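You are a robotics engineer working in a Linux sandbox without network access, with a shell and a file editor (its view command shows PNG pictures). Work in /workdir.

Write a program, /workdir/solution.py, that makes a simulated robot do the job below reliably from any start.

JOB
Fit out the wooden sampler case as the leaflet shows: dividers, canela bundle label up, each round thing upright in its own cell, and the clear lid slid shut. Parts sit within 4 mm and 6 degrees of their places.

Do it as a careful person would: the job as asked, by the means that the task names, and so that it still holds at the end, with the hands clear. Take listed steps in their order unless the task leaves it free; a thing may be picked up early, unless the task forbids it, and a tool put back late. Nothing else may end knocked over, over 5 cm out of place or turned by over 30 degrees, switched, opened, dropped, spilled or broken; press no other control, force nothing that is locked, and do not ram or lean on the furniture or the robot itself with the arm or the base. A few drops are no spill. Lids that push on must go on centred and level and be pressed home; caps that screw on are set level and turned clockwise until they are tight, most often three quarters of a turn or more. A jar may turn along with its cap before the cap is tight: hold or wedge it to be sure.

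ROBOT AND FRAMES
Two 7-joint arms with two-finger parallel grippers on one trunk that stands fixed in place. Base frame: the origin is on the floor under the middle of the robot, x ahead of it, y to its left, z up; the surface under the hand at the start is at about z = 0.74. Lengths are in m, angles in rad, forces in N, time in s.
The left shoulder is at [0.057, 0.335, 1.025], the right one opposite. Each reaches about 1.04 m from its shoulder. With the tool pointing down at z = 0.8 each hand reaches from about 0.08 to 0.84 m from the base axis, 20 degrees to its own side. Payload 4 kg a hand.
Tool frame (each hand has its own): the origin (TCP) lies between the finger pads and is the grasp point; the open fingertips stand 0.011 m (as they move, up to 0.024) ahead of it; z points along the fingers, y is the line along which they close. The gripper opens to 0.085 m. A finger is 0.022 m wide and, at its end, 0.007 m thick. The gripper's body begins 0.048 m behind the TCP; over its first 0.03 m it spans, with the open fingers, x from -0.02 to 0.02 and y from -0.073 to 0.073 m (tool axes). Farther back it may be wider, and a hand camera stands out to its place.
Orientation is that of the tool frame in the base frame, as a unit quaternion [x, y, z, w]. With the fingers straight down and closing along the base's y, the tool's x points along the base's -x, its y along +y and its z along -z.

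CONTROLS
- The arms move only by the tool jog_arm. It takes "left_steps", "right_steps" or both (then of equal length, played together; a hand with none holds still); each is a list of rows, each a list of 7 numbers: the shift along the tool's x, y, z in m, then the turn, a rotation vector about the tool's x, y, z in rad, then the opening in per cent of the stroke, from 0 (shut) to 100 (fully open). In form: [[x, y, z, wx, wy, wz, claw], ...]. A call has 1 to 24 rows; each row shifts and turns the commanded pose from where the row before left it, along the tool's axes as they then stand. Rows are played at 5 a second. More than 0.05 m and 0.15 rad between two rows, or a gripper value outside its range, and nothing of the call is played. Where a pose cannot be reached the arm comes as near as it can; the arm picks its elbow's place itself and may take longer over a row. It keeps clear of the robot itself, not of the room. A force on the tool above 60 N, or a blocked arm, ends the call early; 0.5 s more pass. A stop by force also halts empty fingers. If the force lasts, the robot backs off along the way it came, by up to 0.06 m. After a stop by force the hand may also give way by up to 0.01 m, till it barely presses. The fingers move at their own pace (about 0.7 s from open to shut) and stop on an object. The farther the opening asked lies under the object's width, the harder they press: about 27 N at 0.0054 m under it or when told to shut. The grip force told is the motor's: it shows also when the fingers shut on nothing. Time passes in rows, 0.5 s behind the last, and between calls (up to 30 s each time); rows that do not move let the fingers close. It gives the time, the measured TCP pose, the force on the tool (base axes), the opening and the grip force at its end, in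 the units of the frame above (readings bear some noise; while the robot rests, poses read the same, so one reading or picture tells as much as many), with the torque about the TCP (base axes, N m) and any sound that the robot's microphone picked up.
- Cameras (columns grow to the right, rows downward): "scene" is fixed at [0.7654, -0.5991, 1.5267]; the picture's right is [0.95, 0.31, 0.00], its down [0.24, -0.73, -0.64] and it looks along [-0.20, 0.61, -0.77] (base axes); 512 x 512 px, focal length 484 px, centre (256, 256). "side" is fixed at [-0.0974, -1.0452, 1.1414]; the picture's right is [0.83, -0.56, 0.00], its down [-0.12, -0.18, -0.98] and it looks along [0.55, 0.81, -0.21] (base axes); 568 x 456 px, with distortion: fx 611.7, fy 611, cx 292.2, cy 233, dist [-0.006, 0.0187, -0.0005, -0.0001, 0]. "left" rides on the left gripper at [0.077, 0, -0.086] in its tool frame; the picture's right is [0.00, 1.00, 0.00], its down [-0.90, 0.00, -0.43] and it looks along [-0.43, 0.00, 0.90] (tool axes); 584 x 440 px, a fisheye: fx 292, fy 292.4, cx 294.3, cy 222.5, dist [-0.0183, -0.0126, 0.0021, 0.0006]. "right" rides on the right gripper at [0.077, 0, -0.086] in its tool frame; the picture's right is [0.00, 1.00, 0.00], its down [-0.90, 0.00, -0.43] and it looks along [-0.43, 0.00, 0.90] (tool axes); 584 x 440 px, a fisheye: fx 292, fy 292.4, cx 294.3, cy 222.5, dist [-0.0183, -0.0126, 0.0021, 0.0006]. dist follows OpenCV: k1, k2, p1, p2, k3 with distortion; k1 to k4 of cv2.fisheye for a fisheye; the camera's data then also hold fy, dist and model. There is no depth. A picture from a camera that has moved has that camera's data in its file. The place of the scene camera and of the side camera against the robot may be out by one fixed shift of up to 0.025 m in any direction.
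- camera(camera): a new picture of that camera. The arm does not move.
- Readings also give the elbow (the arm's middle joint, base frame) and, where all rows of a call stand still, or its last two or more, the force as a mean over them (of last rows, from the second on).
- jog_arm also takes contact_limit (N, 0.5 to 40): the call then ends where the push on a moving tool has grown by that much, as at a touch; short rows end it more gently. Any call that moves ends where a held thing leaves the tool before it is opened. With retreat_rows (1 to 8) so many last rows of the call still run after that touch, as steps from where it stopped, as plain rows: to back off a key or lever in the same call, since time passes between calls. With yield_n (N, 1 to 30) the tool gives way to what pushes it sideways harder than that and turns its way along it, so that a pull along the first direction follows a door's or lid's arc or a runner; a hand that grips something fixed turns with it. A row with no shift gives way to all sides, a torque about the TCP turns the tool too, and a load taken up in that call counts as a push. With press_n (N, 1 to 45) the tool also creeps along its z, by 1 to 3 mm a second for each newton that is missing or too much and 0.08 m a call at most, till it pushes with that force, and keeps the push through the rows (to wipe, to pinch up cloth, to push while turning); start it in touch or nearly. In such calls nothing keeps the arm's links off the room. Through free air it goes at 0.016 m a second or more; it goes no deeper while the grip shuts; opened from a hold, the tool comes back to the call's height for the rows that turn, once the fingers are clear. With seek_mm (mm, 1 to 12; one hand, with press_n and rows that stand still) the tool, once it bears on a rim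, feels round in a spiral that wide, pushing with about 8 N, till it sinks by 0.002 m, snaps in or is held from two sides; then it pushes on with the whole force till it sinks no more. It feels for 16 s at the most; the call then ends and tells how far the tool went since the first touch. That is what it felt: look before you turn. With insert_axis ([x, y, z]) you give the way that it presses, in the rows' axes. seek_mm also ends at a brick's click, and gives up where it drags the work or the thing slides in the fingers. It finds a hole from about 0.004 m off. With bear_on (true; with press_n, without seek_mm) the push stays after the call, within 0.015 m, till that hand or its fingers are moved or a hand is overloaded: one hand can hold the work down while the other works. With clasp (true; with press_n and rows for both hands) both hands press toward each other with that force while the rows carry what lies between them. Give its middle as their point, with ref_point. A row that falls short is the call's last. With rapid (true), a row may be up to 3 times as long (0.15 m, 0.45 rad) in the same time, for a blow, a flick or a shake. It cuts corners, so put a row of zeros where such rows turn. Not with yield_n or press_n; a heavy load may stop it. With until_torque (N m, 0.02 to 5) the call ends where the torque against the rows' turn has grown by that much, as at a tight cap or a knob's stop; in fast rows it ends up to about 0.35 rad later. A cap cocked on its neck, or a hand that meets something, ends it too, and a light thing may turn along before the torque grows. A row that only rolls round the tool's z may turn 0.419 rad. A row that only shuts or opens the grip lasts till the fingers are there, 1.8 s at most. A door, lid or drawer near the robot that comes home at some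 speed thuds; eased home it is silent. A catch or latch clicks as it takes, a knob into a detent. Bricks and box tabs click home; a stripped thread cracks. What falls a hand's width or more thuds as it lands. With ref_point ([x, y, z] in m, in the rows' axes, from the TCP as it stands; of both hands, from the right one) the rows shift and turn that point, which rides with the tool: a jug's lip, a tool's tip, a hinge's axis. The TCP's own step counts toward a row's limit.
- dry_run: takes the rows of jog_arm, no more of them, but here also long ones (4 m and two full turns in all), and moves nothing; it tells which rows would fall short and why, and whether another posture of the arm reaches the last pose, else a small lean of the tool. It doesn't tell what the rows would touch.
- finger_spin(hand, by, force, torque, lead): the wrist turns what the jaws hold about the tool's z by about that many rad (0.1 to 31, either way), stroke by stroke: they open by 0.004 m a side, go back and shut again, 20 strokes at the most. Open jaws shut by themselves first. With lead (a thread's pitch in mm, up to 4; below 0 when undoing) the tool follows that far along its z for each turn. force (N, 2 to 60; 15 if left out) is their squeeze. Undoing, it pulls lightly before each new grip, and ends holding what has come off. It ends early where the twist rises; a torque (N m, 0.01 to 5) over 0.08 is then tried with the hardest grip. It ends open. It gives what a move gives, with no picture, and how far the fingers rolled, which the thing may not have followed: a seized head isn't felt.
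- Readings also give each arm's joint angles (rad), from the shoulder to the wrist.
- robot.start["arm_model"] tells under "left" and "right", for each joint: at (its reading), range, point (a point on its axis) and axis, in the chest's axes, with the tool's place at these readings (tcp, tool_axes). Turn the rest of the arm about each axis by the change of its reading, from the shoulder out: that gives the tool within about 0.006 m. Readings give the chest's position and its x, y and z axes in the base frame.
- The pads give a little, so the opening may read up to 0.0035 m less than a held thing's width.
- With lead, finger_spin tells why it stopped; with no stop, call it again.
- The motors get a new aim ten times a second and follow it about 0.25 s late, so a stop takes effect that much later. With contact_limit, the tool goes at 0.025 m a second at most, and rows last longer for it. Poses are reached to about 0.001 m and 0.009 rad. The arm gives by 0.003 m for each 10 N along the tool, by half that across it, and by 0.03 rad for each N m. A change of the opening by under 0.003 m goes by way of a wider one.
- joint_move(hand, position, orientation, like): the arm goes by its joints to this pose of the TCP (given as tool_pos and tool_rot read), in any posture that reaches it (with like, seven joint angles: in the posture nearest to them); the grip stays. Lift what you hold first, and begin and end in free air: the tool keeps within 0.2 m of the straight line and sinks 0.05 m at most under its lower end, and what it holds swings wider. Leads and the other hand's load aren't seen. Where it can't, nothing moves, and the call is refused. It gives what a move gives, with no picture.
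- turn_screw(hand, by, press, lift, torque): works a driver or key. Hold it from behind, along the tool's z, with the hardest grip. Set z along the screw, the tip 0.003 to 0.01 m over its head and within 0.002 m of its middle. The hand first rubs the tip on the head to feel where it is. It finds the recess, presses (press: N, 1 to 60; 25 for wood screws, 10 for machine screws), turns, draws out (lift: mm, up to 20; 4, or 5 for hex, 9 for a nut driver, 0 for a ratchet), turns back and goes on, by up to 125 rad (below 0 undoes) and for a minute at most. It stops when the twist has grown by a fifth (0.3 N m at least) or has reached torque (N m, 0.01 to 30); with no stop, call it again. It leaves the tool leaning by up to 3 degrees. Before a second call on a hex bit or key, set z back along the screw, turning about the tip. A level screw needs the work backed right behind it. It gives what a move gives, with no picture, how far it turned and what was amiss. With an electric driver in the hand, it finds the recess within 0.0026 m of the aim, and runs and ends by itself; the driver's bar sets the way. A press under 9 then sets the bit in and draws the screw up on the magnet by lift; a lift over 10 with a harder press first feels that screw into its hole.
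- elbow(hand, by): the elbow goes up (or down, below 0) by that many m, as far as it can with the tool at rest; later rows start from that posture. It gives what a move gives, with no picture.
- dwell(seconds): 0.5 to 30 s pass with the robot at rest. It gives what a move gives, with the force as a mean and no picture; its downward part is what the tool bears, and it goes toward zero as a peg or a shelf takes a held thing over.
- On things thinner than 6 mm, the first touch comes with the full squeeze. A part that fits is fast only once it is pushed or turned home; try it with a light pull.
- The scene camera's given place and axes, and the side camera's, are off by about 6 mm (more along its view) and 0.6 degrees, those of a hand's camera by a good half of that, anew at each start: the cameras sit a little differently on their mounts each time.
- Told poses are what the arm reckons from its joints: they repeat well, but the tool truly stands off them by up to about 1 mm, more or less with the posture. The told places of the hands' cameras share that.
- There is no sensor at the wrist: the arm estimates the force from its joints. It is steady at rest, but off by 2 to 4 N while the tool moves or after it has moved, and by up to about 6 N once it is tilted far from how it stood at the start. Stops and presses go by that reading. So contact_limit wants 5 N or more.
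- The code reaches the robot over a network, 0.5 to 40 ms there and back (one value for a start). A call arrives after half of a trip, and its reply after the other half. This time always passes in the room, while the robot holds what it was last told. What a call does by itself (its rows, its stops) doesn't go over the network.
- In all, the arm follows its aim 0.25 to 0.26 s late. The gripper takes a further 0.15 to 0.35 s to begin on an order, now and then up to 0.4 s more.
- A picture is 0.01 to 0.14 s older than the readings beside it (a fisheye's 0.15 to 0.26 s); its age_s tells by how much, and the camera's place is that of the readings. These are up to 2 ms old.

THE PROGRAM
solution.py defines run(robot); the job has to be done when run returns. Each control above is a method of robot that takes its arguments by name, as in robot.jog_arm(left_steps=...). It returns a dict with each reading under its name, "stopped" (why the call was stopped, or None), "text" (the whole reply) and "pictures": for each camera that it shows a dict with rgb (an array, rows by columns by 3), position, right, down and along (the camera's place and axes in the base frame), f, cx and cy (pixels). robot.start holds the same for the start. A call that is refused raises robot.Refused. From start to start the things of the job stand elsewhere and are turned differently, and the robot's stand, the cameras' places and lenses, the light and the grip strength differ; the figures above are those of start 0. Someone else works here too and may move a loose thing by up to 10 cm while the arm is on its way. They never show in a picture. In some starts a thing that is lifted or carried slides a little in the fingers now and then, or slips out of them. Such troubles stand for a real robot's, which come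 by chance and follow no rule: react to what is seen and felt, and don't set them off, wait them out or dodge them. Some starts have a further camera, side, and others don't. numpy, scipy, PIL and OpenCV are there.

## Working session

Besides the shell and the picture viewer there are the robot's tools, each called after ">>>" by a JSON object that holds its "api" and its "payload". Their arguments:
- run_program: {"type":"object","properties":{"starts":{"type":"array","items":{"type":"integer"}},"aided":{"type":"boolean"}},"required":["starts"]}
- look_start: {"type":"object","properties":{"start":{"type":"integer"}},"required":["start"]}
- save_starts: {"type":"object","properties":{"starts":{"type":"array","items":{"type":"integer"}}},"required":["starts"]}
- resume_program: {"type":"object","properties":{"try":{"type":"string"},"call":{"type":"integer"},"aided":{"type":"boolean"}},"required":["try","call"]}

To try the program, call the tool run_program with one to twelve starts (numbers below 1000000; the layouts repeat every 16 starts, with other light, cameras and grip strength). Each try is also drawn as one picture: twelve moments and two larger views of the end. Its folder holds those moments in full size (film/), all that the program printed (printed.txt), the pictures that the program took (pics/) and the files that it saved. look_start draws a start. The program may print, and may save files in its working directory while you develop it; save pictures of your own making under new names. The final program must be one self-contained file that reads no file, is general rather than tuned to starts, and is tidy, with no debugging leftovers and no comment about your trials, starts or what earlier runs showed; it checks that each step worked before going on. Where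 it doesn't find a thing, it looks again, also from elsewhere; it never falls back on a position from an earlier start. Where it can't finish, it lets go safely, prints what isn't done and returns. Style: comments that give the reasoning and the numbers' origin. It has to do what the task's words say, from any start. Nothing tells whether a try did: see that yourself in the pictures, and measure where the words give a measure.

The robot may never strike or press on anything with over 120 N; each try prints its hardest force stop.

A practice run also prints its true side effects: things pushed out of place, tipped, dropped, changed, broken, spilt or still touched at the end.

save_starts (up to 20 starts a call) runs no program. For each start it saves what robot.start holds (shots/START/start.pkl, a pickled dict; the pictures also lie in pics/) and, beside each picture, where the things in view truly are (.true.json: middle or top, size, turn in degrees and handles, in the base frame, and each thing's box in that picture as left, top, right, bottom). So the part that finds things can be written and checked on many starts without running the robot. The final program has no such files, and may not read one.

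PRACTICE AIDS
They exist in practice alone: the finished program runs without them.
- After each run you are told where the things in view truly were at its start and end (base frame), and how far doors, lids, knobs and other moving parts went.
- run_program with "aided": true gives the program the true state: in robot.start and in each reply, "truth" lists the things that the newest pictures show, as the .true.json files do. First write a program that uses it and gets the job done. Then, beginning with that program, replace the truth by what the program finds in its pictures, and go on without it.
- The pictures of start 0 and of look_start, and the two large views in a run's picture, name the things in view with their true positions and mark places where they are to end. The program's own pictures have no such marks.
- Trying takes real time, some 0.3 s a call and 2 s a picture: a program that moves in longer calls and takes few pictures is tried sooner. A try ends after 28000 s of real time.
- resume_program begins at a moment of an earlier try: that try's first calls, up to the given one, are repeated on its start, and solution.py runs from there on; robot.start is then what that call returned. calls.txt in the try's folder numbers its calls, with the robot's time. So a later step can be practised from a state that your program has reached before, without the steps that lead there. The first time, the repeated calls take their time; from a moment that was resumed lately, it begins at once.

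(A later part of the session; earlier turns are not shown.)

```bash
cd /workdir; wc -l src/*; cat src/f_job.py | sed -n 1,420p
```

```text
   174 src/a_geometry.py
   218 src/b_camera.py
   210 src/b_fit.py
   334 src/c_arm.py
   417 src/d_things.py
   361 src/e_plan.py
   713 src/f_job.py
  2427 total


# ---------------------------------------------------------------- the job

class Job:
    def __init__(self, robot):
        self.robot, self.room = robot, Room()
        self.right, self.left = self.room.arms = [Arm(robot, side, self.room) for side in ('right', 'left')]
        self.busy = self.right      # the arm that is at work
        self.surveys = 0
        self.failed_pinches = []

    # ------------------------------------------------------------ looking

    def park(self, arm):
        if np.linalg.norm(arm.lack(arm.berth)[:3]) > 0.02:
            arm.travel(arm.berth)

    def engage(self, arm):
        self.park(arm.other)
        self.busy = arm
        return arm

    def survey(self):
        """Pictures of the whole table from 0.3 m above it, each time from other places."""
        back, aside = ((0, 0), (0.08, -0.06), (0.04, 0.05))[self.surveys % 3]
        self.surveys += 1
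        views = []
        for arm, x, y, azimuth in ((self.right, 0.56, -0.2, 90), (self.left, 0.56, 0.28, -90),
                                   (self.left, 0.55, 0.28, 0), (self.right, 0.58, -0.05, 0)):
            # At first both hands may stay out, each on its own side.
            if len(views) == 3 or arm.other.tool[1, 3] * np.sign(y) > -0.14:
                self.engage(arm)
            arm.travel(hand_pose((x - back, y + aside, 1.05), azimuth * DEG), claw=STROKE)
            arm.straighten()
            arm.run([], rest=2)
            views.append(arm.look())
        return views

    def vantage(self, target, offsets, arms=None):
        """A picture of a point from one of the offsets, or as near to one as a camera can come."""
        arms = [arm for arm in self.room.arms if arm.load] or arms or self.room.arms
        options = []
        for arm, offset, (back, up), azimuth, tilt in itertools.product(
                arms, offsets, ((0, 0), (0.05, 0.02), (0.1, 0.05), (0.2, 0.05)),
                np.radians(range(0, 360, 30)), np.radians([0, 20])):
            eye = target + offset + up * UP + back * unit(np.r_[(0.5, 0) - target[:2], 0])
            T = hand_pose(eye, azimuth, tilt) @ pose(-CAMERA[:3, 3])
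            astray = np.arccos(unit(target - eye) @ (T @ CAMERA)[:3, 2])
            options.append((3 * astray ** 2 + 20 * back + 2 * tilt + 0.5 * np.linalg.norm(arm.lack(T)[:3])
                            + arm.strain(T), arm, T))
        for cost, arm, T in sorted(options, key=lambda option: option[0]):
            if cost < np.inf and burden(arm, T, STROKE, arm.load) < 1.5 and arm.posture(T) is not None:
                self.engage(arm).travel(T, claw=None if arm.load else STROKE)
                return arm.look()
        raise Setback('no camera can get there')

    def seek(self, thing, views):
        """The pose of a thing that stands on the table; if the views don't show it, others are taken."""
        for aside in (-0.08, 0.08, 0):
            T = self.room.find(thing, views)
            if T is not None:
                return T
            views = ([self.vantage(thing.centre, [(0, aside, 0.3)])] if self.right.load or self.left.load
                     else self.survey())
        raise Setback(f'the {thing.name} is nowhere to be seen')

    def take_stock(self):
        room = self.room
        views = [arm.look() for arm in room.arms] + self.survey()
        room.map_table(views)
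        group = [views, self.seek(room.case, views)]
        calibrate([group], room.arms)
        room.case.pose = group[1]
        room.map_table(views)
        room.leaflet.pose = room.find_leaflet(views)
        room.put(room.holder, self.seek(room.holder, views))
        for part in (*room.pots, room.bundle, room.lid):
            T = room.find(part, views)
            part.pose, part.lost = (room.case.pose, True) if T is None else (T, False)
        room.lid.pose = room.face_lid(views, room.lid.pose)
        self.study_case(group)

    def study_case(self, group):
        """Close pictures by both hands: they tell the case's front from its back and calibrate the cameras."""
        room, case, ways = self.room, self.room.case, []

        def both_ways(views):
            return [(views, *room.refit(case, views, case.pose @ pose(turn=a * UP), case.slack(12 * MM, 4 * DEG)))
                    for a in (0, np.pi)]

        for arm in room.arms:
            views = [self.vantage(case.centre, [(0, 0, 0.19) + side * case.pose[:3, 1]
                                                for side in (-0.06, 0.06)], [arm])]
            ways.append(both_ways(views))
            if max(agree for *_, agree in ways[-1]) < 0.8:
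                self.watch(case, views[0])
                ways[-1] = both_ways(views)
        say('case', np.round([[f[2] for f in w] for w in ways], 2).tolist())
        groups = [[views, T] for views, T, _ in max(zip(*ways), key=lambda fits: sum(f[2] for f in fits))]
        group[1] = nearest(group[1], groups[0][1], np.pi)
        calibrate([group, *groups], room.arms)
        case.pose = groups[-1][1]

    def watch(self, thing, view):
        """Note where a thing stands now. Returns how far that is from where it was thought to be."""
        room, least = self.room, self.room.convincing(thing)
        T, agree = room.follow(thing, [view])
        if agree < 0.75 and thing is room.case:
            # A part that sticks on its way in takes the case along.
            far, better = room.follow(thing, [view], 32 * MM, 6 * DEG)
            T, agree = (far, better) if better > max(agree + 0.1, 0.72) else (T, agree)
        note('watch', thing, T, agree)
        # In poor light, faint edges are enough if they are just where they should be.
        if agree < (0.3 if thing.distance(T) < 2.5 * MM else least):
            # A load hides too much of the picture for a search.
            T = room.find(thing, [view], sure=True) if thing.face and least > 0.5 and not self.busy.load else None
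            if T is None:
                raise Setback(f'the {thing.name} is not where it was', lost=thing)
        moved = thing.distance(T)
        room.put(thing, T)
        return moved

    def check_load(self, arm, view):
        """Measure whether the load has slid along the pads. Returns how far."""
        part = arm.load
        if arm.opening < arm.width - 4 * MM:
            raise Setback(f'the {part.name} sits badly in the fingers')
        seen = part.pose @ arm.bias
        still = self.room.refit(part, [view], seen, freedoms(x=0.3 * MM, z=0.3 * MM))[1]
        T, agree = self.room.refit(part, [view], seen, freedoms(x=4 * MM, z=11 * MM))
        T = T @ inv(arm.bias)
        note('load%.2f' % still, part, T, agree)
        slid = np.linalg.norm(T[:3, 3] - part.pose[:3, 3])
        # The camera sees a divider edge-on, which tells too little; that one is checked by touch.
        if slid < 2.5 * MM or agree < still + 0.1 or part in self.room.dividers:
            return 0.0
        part.pose, arm.grasp = T, inv(arm.tool) @ T
        return slid

    def locate(self, part, unsure):
        """Find a part that has fallen or was moved, whichever way it lies; `unsure` things may have moved too."""
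        # Until a hand has it again, any find may be a mistake, so every other search starts afresh.
        if part.searches % 2 == 0:
            part.pose = part.missed_at = part.missed_at if part.searches else part.pose
        part.searches += 1
        room, below = self.room, part.centre * (1, 1, 0) + TABLE * UP
        near = [self.vantage(below, [(0, 0, 0.28)])]
        for thing in unsure:
            if np.linalg.norm((thing.centre - below)[:2]) < 0.2 and near[0].holds(near[0].project(thing.centre)):
                self.watch(thing, near[0])
        last = part.pose
        stood = part.upright and last[2, 3] < TABLE + 9 * MM or part is room.lid and room.in_grooves()
        if stood and self.still_stands(part, near):
            return
        # A second view, from another side at each search, tells heights and shows a board that stands on edge.
        aside = pose(turn=(yaw_of(last) + 0.5 + part.searches) * UP)[:3, 0]
        near.append(self.vantage(below, [side * aside + 0.22 * UP for side in (0.12, -0.12)]))
        for reach, standing in ((0.22, False), (0.22, True), (2.0, True), (2.0, False)):
            views = near if reach < 1 else self.survey() if standing else views
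            part.pose = last
            T = part.face and room.find(part, views) if standing else room.trace(part, views, reach, sure=False)
            if T is not None:
                part.pose = T
                T = self.examine(part, near[:reach < 1])
            if T is not None:
                part.pose, part.lost = T, False
                note('located', part, part.pose, 0)
                return
        part.pose = last
        raise Setback(f'the {part.name} is nowhere to be seen')

    def still_stands(self, part, views):
        """Whether a part that was not seen to fall stands where it did, or else somewhere on the mat."""
        room, last = self.room, part.pose
        T, agree = room.follow(part, views)
        note('still', part, T, agree)
        part.lost = agree < room.convincing(part) + 0.1
        for wide in (False, True):
            if part.lost and part.face and (T := room.find(part, self.survey() if wide else views)) is not None:
                part.pose = T
                views = [self.vantage(part.centre, [(0, 0, 0.2)])]
                T, agree = room.follow(part, views)
                note('moved', part, T, agree)
                part.pose, part.lost = last, agree < 0.7
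        if not part.lost:
            part.pose = room.face_lid(views, T) if part is room.lid and not room.in_grooves() else T
        return not part.lost

    def examine(self, part, views):
        """The pose of a part that was glimpsed, from slanting views of a pot's ends or a long part's sides."""
        room, seen = self.room, []
        for _ in range(3):
            axis = np.cross(part.pose[:3, 0], UP) if part.period else part.pose[:3, 2] * (1, 1, 0)
            axis = unit(axis) if np.linalg.norm(axis) > 0.5 else np.array([0., 1., 0.])
            if any(abs(axis @ other) > 0.75 for other in seen):
                break
            seen.append(axis)
            views = views + [self.vantage(part.centre, [side * axis + 0.16 * UP]) for side in (0.12, -0.12)]
            T = room.trace(part, views, part.body.radius + 0.04, sure=True)
            if T is None:
                return None
            part.pose = T
        part.pose = room.rested(part, room.right_way_up(part, views, part.pose))
        T = room.follow(part, views, 4 * MM, 2 * DEG)[0] if part.upright else part.pose
        return room.face_lid(views, T) if part is room.lid else T

    def verify(self, part, view):
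        """Measure where a part stands in the case; if it seems out of place, a look from straight above decides."""
        room = self.room
        self.watch(room.case, view)
        T, agree = room.follow(part, [view])
        note('watch', part, T, agree)
        if agree > room.convincing(part) and room.in_place(part, T=T):
            part.pose = T
            return
        view = self.vantage(part.centre, [(0, 0, 0.17)])
        self.watch(room.case, view)
        self.watch(part, view)
        if not room.in_place(part):
            part.fitted = False
            raise Setback(f'the {part.name} is not in its place')

    def review(self):
        """Look once more at all that stands loose in the case; the dividers are locked in their notches."""
        room = self.room
        view = self.vantage(room.case.centre, [(0, 0, 0.2) + side * room.case.pose[:3, 1] for side in (-0.05, 0.05)])
        for part in (room.bundle, *room.pots):
            self.verify(part, view)

    # ------------------------------------------------------------ taking and setting down

    def seize(self, arm, part, grip, width, doubt=0):
        arm.play([], claw=0, rest=1)
        if not max(width - 4 * MM - doubt, EMPTY) < arm.opening < width + 2 * MM + doubt:
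            raise Setback(f'the {part.name} is not in the fingers', lost=part)
        # The pads centre the part and square it; along them it stays where it stood.
        arm.load, arm.width, arm.grasp = part, width, inv(grip)
        arm.grasp[[0, 2], 3] = (inv(arm.tool) @ part.pose)[[0, 2], 3]
        part.pose, part.searches = arm.tool @ arm.grasp, 0

    def take(self, part, placing=True):
        """Take hold of a part that stands upright. Returns the way that was chosen."""
        room, hold = self.room, part.hold
        for _ in range(4):
            way = choose(room, part, placing)
            if way is None:
                raise Setback(f'no hand can reach the {part.name}')
            arm = self.engage(way.arm)
            arm.travel(lifted(way.pick(part), hold.depth + 25 * MM), claw=hold.width + SPARE)
            view = arm.look()
            # One divider looks like the next, so it is the holder that tells which is which.
            if part in room.inside(room.holder) and self.watch(room.holder, view) > 10 * MM:
                continue
            if self.watch(part, view) < 10 * MM:
                break
        else:
            raise Setback(f'the {part.name} does not hold still', lost=part)
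        goal = way.pick(part)
        arm.settle(lifted(goal, hold.depth + 4 * MM))
        if arm.descend(goal) > 2 * MM:
            raise Setback(f'the fingers met something above the {part.name}', lost=part)
        self.seize(arm, part, way.grip, hold.width)
        return way

    def fetch(self, part, placing=True):
        """Take a part and lift it; a picture notes how it sits in the fingers, for later comparison."""
        way = self.take(part, placing)
        arm = way.arm
        seen = self.room.refit(part, [arm.look()], part.pose, freedoms(x=2 * MM, z=2 * MM))[0]
        arm.bias = inv(part.pose) @ seen
        arm.rise(20 * MM)
        return way

    def over(self, arm, spot, foot):
        """The tool pose that holds the load over a spot in the case's frame, its foot so high over the table."""
        return lifted(self.room.case.pose @ spot, foot - spot[2, 3]) @ inv(arm.grasp)

    def steady(self, arm):
        """Whether a picture finds the case and the load where they were thought to be."""
        view = arm.look()
        return self.watch(self.room.case, view) + self.check_load(arm, view) < 3 * MM

    def carry(self, arm, spot):
        """Bring the load over a spot, 19 mm above the case's rim."""
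        for _ in range(4):
            arm.travel(self.over(arm, spot, 75 * MM))
            if self.steady(arm):
                break
        goal = self.over(arm, spot, spot[2, 3])
        if arm.strain(goal) == np.inf or self.room.clearance(apply(goal, WRIST.skin), arm.load) < 5 * MM:
            raise Setback('the case is no longer within easy reach')
        arm.settle(self.over(arm, spot, 75 * MM))

    def sink(self, arm, spot, foot):
        if arm.descend(self.over(arm, spot, foot)) > 2 * MM:
            raise Setback(f'the {arm.load.name} met something on its way into the case')

    def hover(self, arm, spot, foot):
        """Lower the load to just above where it goes in, and aim anew from close by."""
        self.sink(arm, spot, foot)
        for _ in range(3):
            arm.settle(self.over(arm, spot, foot))
            if self.steady(arm):
                return arm.settle(self.over(arm, spot, foot))
            if np.linalg.norm(arm.lack(self.over(arm, spot, foot))[:2]) > 8 * MM:
                break
        raise Setback(f'the case or the {arm.load.name} does not hold still')

    def let_go(self, arm, T, spare=2.5 * MM):
        part, arm.load = arm.load, None
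        part.pose = T
        arm.grip(arm.width + spare)

    def withdraw(self, arm):
        arm.move(arm.above(arm.aim, 0.065), rest=2, pace=0.3)

    def put_down(self, arm, path=()):
        """Set the load on a free place of the mat, as near to upright as the grip allows."""
        arm.straighten()
        part, spot = arm.load, free_spot(arm, path)
        arm.travel(lifted(spot, 25 * MM) @ inv(arm.grasp))
        arm.settle(lifted(spot, 25 * MM) @ inv(arm.grasp))
        arm.descend(lifted(spot, -10 * MM) @ inv(arm.grasp), limit=6, pace=0.05)
        self.let_go(arm, spot, SPARE)
        part.lost = not part.upright
        arm.move(arm.aim @ pose((0, 0, -40 * MM)), pace=0.3)
        self.withdraw(arm)

    def rub(self, arm, down, radius):
        """Circle the hand, pressed down by so much, so that what it bears on finds its notch."""
        base = arm.aim
        ring = [pose((r * np.cos(a), r * np.sin(a), -down)) @ base
                for a, r in zip(np.arange(20) * np.pi / 4, np.minimum(np.linspace(0.5, 1.5, 20), 1) * radius)]
        arm.run([*ring, lifted(base, -down), base])

    def bed(self, arm, goal):
        """Press down to the goal, rubbing where it sticks. Returns whether the tool got there."""
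        for radius in (1.5 * MM, 2.5 * MM, None):
            # The arm gives 0.3 mm a newton, so 3 mm beyond the goal make a firm touch.
            arm.descend(lifted(goal, -3 * MM), limit=8, pace=0.07)
            high = -arm.lack(goal)[2]
            note('bed', self.room.case, self.room.case.pose, high / MM)
            if high < 2.5 * MM or not radius:
                return high < 2.5 * MM
            self.rub(arm, 2 * MM, radius)

    def reach_over(self, part, point, shift=np.zeros(3)):
        """Bring the shut fingertips 30 mm over a point on a part. Returns the arm and its pose at the touch."""
        touch = best_touch(self.room, part, point, shift)
        if touch is None:
            raise Setback(f'no hand can get at the {part.name}', lost=part)
        arm, T = touch
        self.engage(arm).travel(lifted(T, 30 * MM), claw=0)
        arm.settle(lifted(T, 30 * MM))
        return arm, T

    def tamp(self, part):
        """Press a divider home with the shut fingertips, which also tells how high it stands."""
        # The plain one is pressed with the tips 7.5 mm to the front, so that the fingers clear the bundle.
        aside = -7.5 * MM * self.room.case.pose[:3, 1] * (part is self.room.dividers[0])
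        arm, goal = self.reach_over(part, part.pose[:3, 3] + part.height * UP + aside)
        if not self.bed(arm, goal):
            part.pose = lifted(part.pose, -arm.lack(goal)[2] + 1 * MM)
            raise Setback(f'the {part.name} does not go down', lost=part)

    def seat(self, way):
        """Push a divider down into its notches and let it go."""
        arm, part = way.arm, way.arm.load
        home = self.bed(arm, self.over(arm, way.spot, FLOOR))
        self.let_go(arm, self.room.case.pose @ way.spot)
        if not home:
            self.withdraw(arm)
            self.tamp(part)

    # ------------------------------------------------------------ the steps of the leaflet

    def set_bundle(self, way):
        """The fingers need room behind the bundle, so it is set down short and pushed to the back."""
        arm = way.arm
        self.lower(way)
        # It has 2.5 mm of play toward the ribs at each end; a touch of both centres it, as the case gives way.
        middle = arm.aim
        for shift in (3 * MM, -3 * MM, 0):
            arm.move(pose(shift * self.room.case.pose[:3, 0]) @ middle, rest=1, pace=0.05)
        self.let_go(arm, self.room.case.pose @ way.spot)
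        self.withdraw(arm)
        self.push_bundle()

    def push_bundle(self):
        case, bundle = self.room.case, self.room.bundle
        arm, end = best_push(self.room)
        start = pose((0, -22 * MM, 0)) @ end
        self.engage(arm).travel(lifted(case.pose @ start, 0.055), claw=STROKE)
        if self.watch(case, arm.look()) > 10 * MM:
            raise Setback('the case has been moved')
        arm.settle(lifted(case.pose @ start, 0.055))
        if arm.descend(case.pose @ start) > 2 * MM:
            raise Setback('the fingers met something in front of the bundle', lost=bundle)
        arm.move(arm.onward(arm.lack(case.pose @ end)), pace=0.05, rest=1)
        arm.move(pose(-5 * MM * case.pose[:3, 1]) @ arm.aim)
        bundle.pose = nearest(case.pose @ bundle.place, bundle.pose, np.pi)

    def set_long(self, way):
        """It is only 1 mm shorter than the case is wide, so it goes in askew and centres itself as it is squared."""
        arm, spot, part = way.arm, way.spot, way.arm.load
        askew = min((spot @ pose(turn=a * DEG * UP) for a in (15, -15)),
                    key=lambda T: burden(arm, self.over(arm, T, 43 * MM), arm.width, part))
        self.carry(arm, askew)
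        self.sink(arm, askew, 43 * MM)        # 3 mm above the bundle, 3 mm below the groove
        arm.move(arm.onward(arm.lack(self.over(arm, spot, 43 * MM)) * (0, 0, 0, 0, 0, 1)), pace=0.25)
        self.hover(arm, spot, 31 * MM)
        if spot[2, 3] < RIB_TOP:
            return self.seat(way)
        # There is no room for a finger between it and the bundle: it slides down between the pads.
        self.let_go(arm, lifted(self.room.case.pose @ spot, FLOOR - spot[2, 3]))
        self.rub(arm, 0, 2.5 * MM)
        self.withdraw(arm)
        self.tamp(part)
```

```bash
cd /workdir; cat src/f_job.py | sed -n 420,860p
```

```text
    def set_short(self, way):
        """It has 1 mm of play between the front wall and the plain divider, so it goes down along the wall."""
        clear = pose((0, 4 * MM, 0)) @ way.spot
        self.carry(way.arm, clear)
        self.hover(way.arm, clear, 34 * MM)
        way.arm.settle(self.over(way.arm, pose((0, -1 * MM, 0)) @ way.spot, 34 * MM), pace=0.05)
        self.seat(way)

    def lower(self, way):
        arm, spot = way.arm, way.spot
        self.carry(arm, spot)
        self.hover(arm, spot, 33 * MM)
        # A part that has slid down in the fingers meets the floor early, which does no harm.
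        if arm.descend(self.over(arm, spot, spot[2, 3])) > 12 * MM:
            raise Setback(f'the {arm.load.name} met something on its way down')

    def set_pot(self, way):
        self.lower(way)
        self.let_go(way.arm, lifted(self.room.case.pose @ way.spot, FLOOR - way.spot[2, 3]))

    def set_lid(self, way):
        """The plate has 3 mm of play between the cheeks: one edge goes in first, and guides the other."""
        arm, spot = way.arm, way.spot

        def tool(side, outward, roll, height):
            edge = pose((side * 96 * MM, 0, 0))
            T = spot @ pose((side * outward, 0, height)) @ edge @ pose(turn=(0, side * roll, 0)) @ inv(edge)
            return self.over(arm, T, T[2, 3])

        # Near its shut place the camera has the whole case in view.
        self.carry(arm, pose((0, 0.8 * LID_TRAVEL, 0)) @ spot)
        side = min((1, -1), key=lambda side: arm.strain(tool(side, 0, 4 * DEG, 0.06)))
        arm.move(tool(side, -6 * MM, 4 * DEG, 18 * MM), rest=2, pace=0.5)
        self.check_load(arm, arm.look())
        arm.settle(tool(side, -6 * MM, 4 * DEG, 18 * MM))
        # Midway up the 10 mm cheek, the low edge is brought to bear on it; the case gives way.
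        if arm.descend(tool(side, -6 * MM, 4 * DEG, 4 * MM)) > 2 * MM:
            raise Setback('the lid met something above the ledge')
        arm.settle(tool(side, 4 * MM, 4 * DEG, 4 * MM), pace=0.1)
        arm.move(arm.onward(arm.lack(tool(side, 4 * MM, 0, 2 * MM))), rest=1, pace=0.1)
        self.check_load(arm, arm.look())
        self.slide_lid(arm)

    def slide_lid(self, arm):
        """Slide the lid home from wherever it lies on the ledge."""
        room, case, lid = self.room, self.room.case, self.room.lid

        def gap():
            return room.misplacement(lid)[1]

        # Held by its grooves alone it would bind, so it is carried until over half of it is in.
        while gap() > 60 * MM:
            arm.settle(self.over(arm, pose((0, -gap(), 0)) @ lid.place, LEDGE), pace=0.1)
            short, view = arm.press(case.pose[:3, 1] * 30 * MM), arm.look()
            note('pushed', lid, lid.pose, short / MM)
            self.check_load(arm, view)
            if short + self.watch(case, view) > 10 * MM:
                raise Setback('the lid has jammed')
        # One pad pushes it the rest of the way; once it is shut, the case slides along.
        self.let_go(arm, lid.pose, 3 * MM)
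        arm.press(case.pose[:3, 1] * (gap() + 4 * MM))
        lid.pose = case.pose @ lid.place
        arm.move(pose(case.pose[:3, 1] * -1.5 * MM) @ arm.aim)

    def feel_lid(self):
        """Were one edge of the plate on top of its lip, the handle would stand 5 mm too high."""
        lid = self.room.lid
        arm, goal = self.reach_over(lid, lid.pose[:3, 3] + lid.height * UP)
        high = arm.descend(goal, limit=5, pace=0.05)
        note('felt', lid, lid.pose, high / MM)
        self.withdraw(arm)
        if high > 2.5 * MM:
            lid.pose = lifted(lid.pose, min(high, 5 * MM))
            self.take(lid)
            raise Setback('the lid is not in both grooves')

    # ------------------------------------------------------------ moving the case

    def drag_case(self, end):
        """One pull by the rim; the case stays on the table, so nothing in it can fall."""
        room, case = self.room, self.room.case
        plan = best_drag(room, end)
        if plan is None:
            raise Setback('no hand can move the case')
        arm, grip = plan
        self.engage(arm).travel(lifted(case.pose @ grip, 45 * MM), claw=9 * MM + SPARE)
        arm.straighten()
        arm.run([], rest=2)
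        if self.watch(case, arm.look()) > 15 * MM:
            raise Setback('the case has been moved')
        arm.settle(lifted(case.pose @ grip, 16 * MM))
        if arm.descend(case.pose @ grip) > 2 * MM:
            raise Setback('the fingers met something above the rim of the case', lost=case)
        arm.grip(0)
        # The path is that of a hand over the case's middle, so that the case turns on the spot.
        held, pivot = inv(case.pose) @ arm.aim, hand_pose((0, 0, 0), 0)
        stop = arm.play([T @ inv(pivot) @ held for T in glide(case.pose @ pivot, end @ pivot, pace=0.2)], rest=1)
        note('dragged', case, end, arm.opening / MM)
        end = arm.tool @ inv(held) if stop else end
        room.put(case, flat(*end[:2, 3], yaw_of(end)))
        arm.grip(9 * MM + SPARE)
        arm.rise(45 * MM, rest=2)
        self.watch(case, arm.look())

    def move_case(self, site):
        """Shift the case to the site, then turn it there, a quarter turn at most for each grip."""
        case = self.room.case
        path = between(case.pose, site)
        for pot in in_the_way(self.room, path):
            self.put_down(self.fetch(pot, placing=False).arm, path)
        for _ in range(8):
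            turn = wrap(yaw_of(site) - yaw_of(case.pose))
            if np.linalg.norm(site[:2, 3] - case.pose[:2, 3]) > 12 * MM:
                self.drag_case(flat(*site[:2, 3], yaw_of(case.pose)))
            elif abs(turn) > 6 * DEG:
                self.drag_case(flat(*site[:2, 3], yaw_of(case.pose) + turn / np.ceil(abs(turn) / (95 * DEG))))
            else:
                return

    # ------------------------------------------------------------ mishaps

    def rake(self, part, point, shift):
        """Shift a part by pressing the shut fingertips on a point of its top."""
        arm, T = self.reach_over(part, point, shift)
        part.lost = True
        arm.descend(lifted(T, -6 * MM), limit=5, pace=0.05)
        arm.play([arm.aim] * 4 + glide(arm.aim, pose(shift) @ arm.aim, pace=0.05), rest=1, press_n=8)
        # Pressing has let the commanded pose creep along the tool.
        arm.aim = arm.aim @ pose((0, 0, (inv(arm.aim) @ arm.tool)[2, 3]))
        part.pose = pose(shift) @ part.pose
        self.withdraw(arm)

    def hand_over(self, giver):
        """Pass a long part to the other hand, which turns it by a quarter. Returns the arm that holds it."""
        part, taker = giver.load, giver.other
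        meeting = best_meeting(giver) if can_pass(giver, inv(giver.grasp)) else None
        if meeting is None:
            return giver
        T, grip, width = meeting
        # The way there can leave an elbow far out, which the long straight moves would take to the wall.
        giver.travel(T @ inv(giver.grasp))
        giver.straighten()
        giver.settle(T @ inv(giver.grasp))
        goal = part.pose @ grip
        taker.travel(goal @ pose((0, 0, -STANDOFF)), claw=width + 2 * SPARE)
        taker.straighten()
        try:
            taker.settle(goal @ pose((0, 0, -40 * MM)))
            giver.run([], rest=1)
            if taker.press(taker.lack(goal)[:3]) > 3 * MM:
                raise Setback(f'the hands met over the {part.name}')
            self.seize(taker, part, grip, width)
            self.let_go(giver, part.pose, SPARE)
        finally:
            free = giver if taker.load else taker
            free.move(free.aim @ pose((0, 0, -STANDOFF)), claw=free.opening + SPARE * (free is taker), pace=0.5)
        return self.engage(taker)

    def rescue(self, part):
        """Pinch a part as it lies and set it on the mat, nearer to upright; or else make room for that."""
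        pinch = best_pinch(self.room, part, self.failed_pinches)
        if pinch is None:
            return self.rake(part, *best_rake(self.room, part))
        arm, grip, width, lean, spare = pinch
        goal = leaning(part.pose @ grip, lean, width)
        say('  pinch', arm.side, 'w%.0f lean %.0f spare %.0f' % (width / MM, lean / DEG, spare / MM), np.round(grip[:3, 2], 2), np.round(apply(grip, (0, 0, fingertip(width))) / MM))
        self.failed_pinches.append(goal)
        self.engage(arm).travel(goal @ pose((0, 0, -45 * MM)), claw=width + spare)
        arm.settle(goal @ pose((0, 0, -45 * MM)))
        # A board that lies on its face offers only 4 mm, so the tips go on until they feel what it lies on.
        beyond = 3 * MM * (part in self.room.dividers and width > part.hold.width)
        if arm.press(arm.lack(goal)[:3] + beyond * goal[:3, 2], limit=6, pace=0.07) > beyond + 3 * MM:
            raise Setback(f'the fingers met something at the {part.name}', lost=part)
        # Where the bundle lies askew its height may have been taken for its width, which is 5 mm less.
        self.seize(arm, part, grip, width, doubt=5 * MM * (part is self.room.bundle))
        arm.rise(25 * MM, rest=1)
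        self.failed_pinches.pop()
        if part.period and rests(part, grip, width)[0][0]:
            arm = self.hand_over(arm)
        self.put_down(arm)
        part.lost = True

    def disengage(self, arm):
        """Take the hand up and out of whatever it was at; a lid must come out of its grooves first."""
        room = self.room
        if arm.load is room.lid and room.in_grooves():
            arm.move(pose(room.case.pose[:3, 1] * (room.misplacement(room.lid)[1] - LID_TRAVEL - 5 * MM)) @ arm.aim,
                     pace=0.15)
        elif not arm.load and arm.claw < arm.opening - EMPTY:
            arm.grip(arm.opening + 5 * MM)
        if not np.allclose(arm.above(arm.aim, 0.06), arm.aim):
            self.withdraw(arm)

    def recover(self):
        """Free the hands, and find all that is lost."""
        room = self.room
        for arm in room.arms:
            self.disengage(arm)
        unsure = [thing for thing in (room.case, room.holder) if not thing.lost]
        for thing in (room.case, room.holder):
            if thing.lost:
                room.put(thing, self.seek(thing, [self.vantage(thing.centre, [(0, 0, 0.28)])]))
                thing.lost = False
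        for arm in room.arms:
            if arm.load:
                self.put_down(arm)
        for part in room.parts:
            if part.lost:
                self.locate(part, unsure)

    # ------------------------------------------------------------ the whole

    def install(self, part):
        """Take an upright part to its place, and look where it has come to stand."""
        room = self.room
        if part is room.lid and room.in_grooves():
            self.slide_lid(self.take(part).arm)
        else:
            if part is room.lid and part.pose[2, 3] < TABLE + FLOOR:
                self.review()
            way = choose(room, part)
            if way is None or way.cost > COMFORT:
                site = better_site(room, part, way.cost if way else np.inf)
                say(part.name, way and round(way.cost, 1), 'site', site is not None and np.round([*site[:2, 3], yaw_of(site) / DEG], 2))
                if site is not None:
                    self.move_case(site)
            step = (self.set_bundle if part is room.bundle else self.set_lid if part is room.lid else
                    self.set_pot if part in room.pots else
                    self.set_long if part in room.dividers[:2] else self.set_short)
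            step(self.fetch(part))
        self.withdraw(self.busy)
        self.verify(part, self.busy.look())

    def advance(self, part):
        """Whatever brings a part nearer to its place, from how it lies now."""
        room, off = self.room, self.room.misplacement(part)
        if room.in_place(part):
            if part is room.lid:
                self.feel_lid()
            part.fitted, part.searches = True, 0
        elif (part in (room.bundle, *room.pots) and part.upright and room.in_place(part, 19 * MM)
              and abs(off[2]) < 2 * MM):
            shift = part.pose[:3, :3] @ off[:3]
            if part is room.bundle and shift @ room.case.pose[:3, 1] > 2 * MM:
                self.push_bundle()
                part.lost = True
            else:
                self.rake(part, part.top(), shift)
        elif part is room.lid and room.in_grooves() or part.upright and choose(room, part, placing=False):
            self.install(part)
        else:
            self.rescue(part)

    def attempt(self, action, *arguments):
        """Returns whether the action went through."""
        try:
            action(*arguments)
        except (Setback, self.robot.Refused) as trouble:
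            print(f'Setback: {trouble}.')
            say('   at', len(REC.log))
            return False
        return True

    def work(self):
        if not any(self.attempt(self.take_stock) for _ in range(3)):
            return
        # A part takes two rounds if all goes well; a search, a rake or a quarter turn after a fall is one more each.
        rounds = dict.fromkeys(self.room.parts, 20)
        while True:
            part = next((part for part in self.room.parts if not part.fitted), None)
            if part is None or not rounds[part]:
                return
            rounds[part] -= 1
            if self.attempt(self.recover):
                self.attempt(self.advance, part)

    def leave(self, arm):
        """Set down what the hand still holds, and take it out of the way."""
        self.disengage(arm)
        if arm.load and not self.attempt(self.put_down, arm) and arm.load:
            arm.press(-0.3 * UP)
            self.let_go(arm, arm.load.pose, SPARE)
        self.disengage(arm)
        self.park(arm)


def run(robot):
    job = Job(robot)
    job.work()
    for arm in sorted(job.room.arms, key=lambda arm: not arm.load):
        job.attempt(job.leave, arm)
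    undone = [part.name for part in job.room.parts if not part.fitted]
    print('Not in place: ' + ', '.join(undone) + '.' if undone else 'The case is fitted out and shut.')
```

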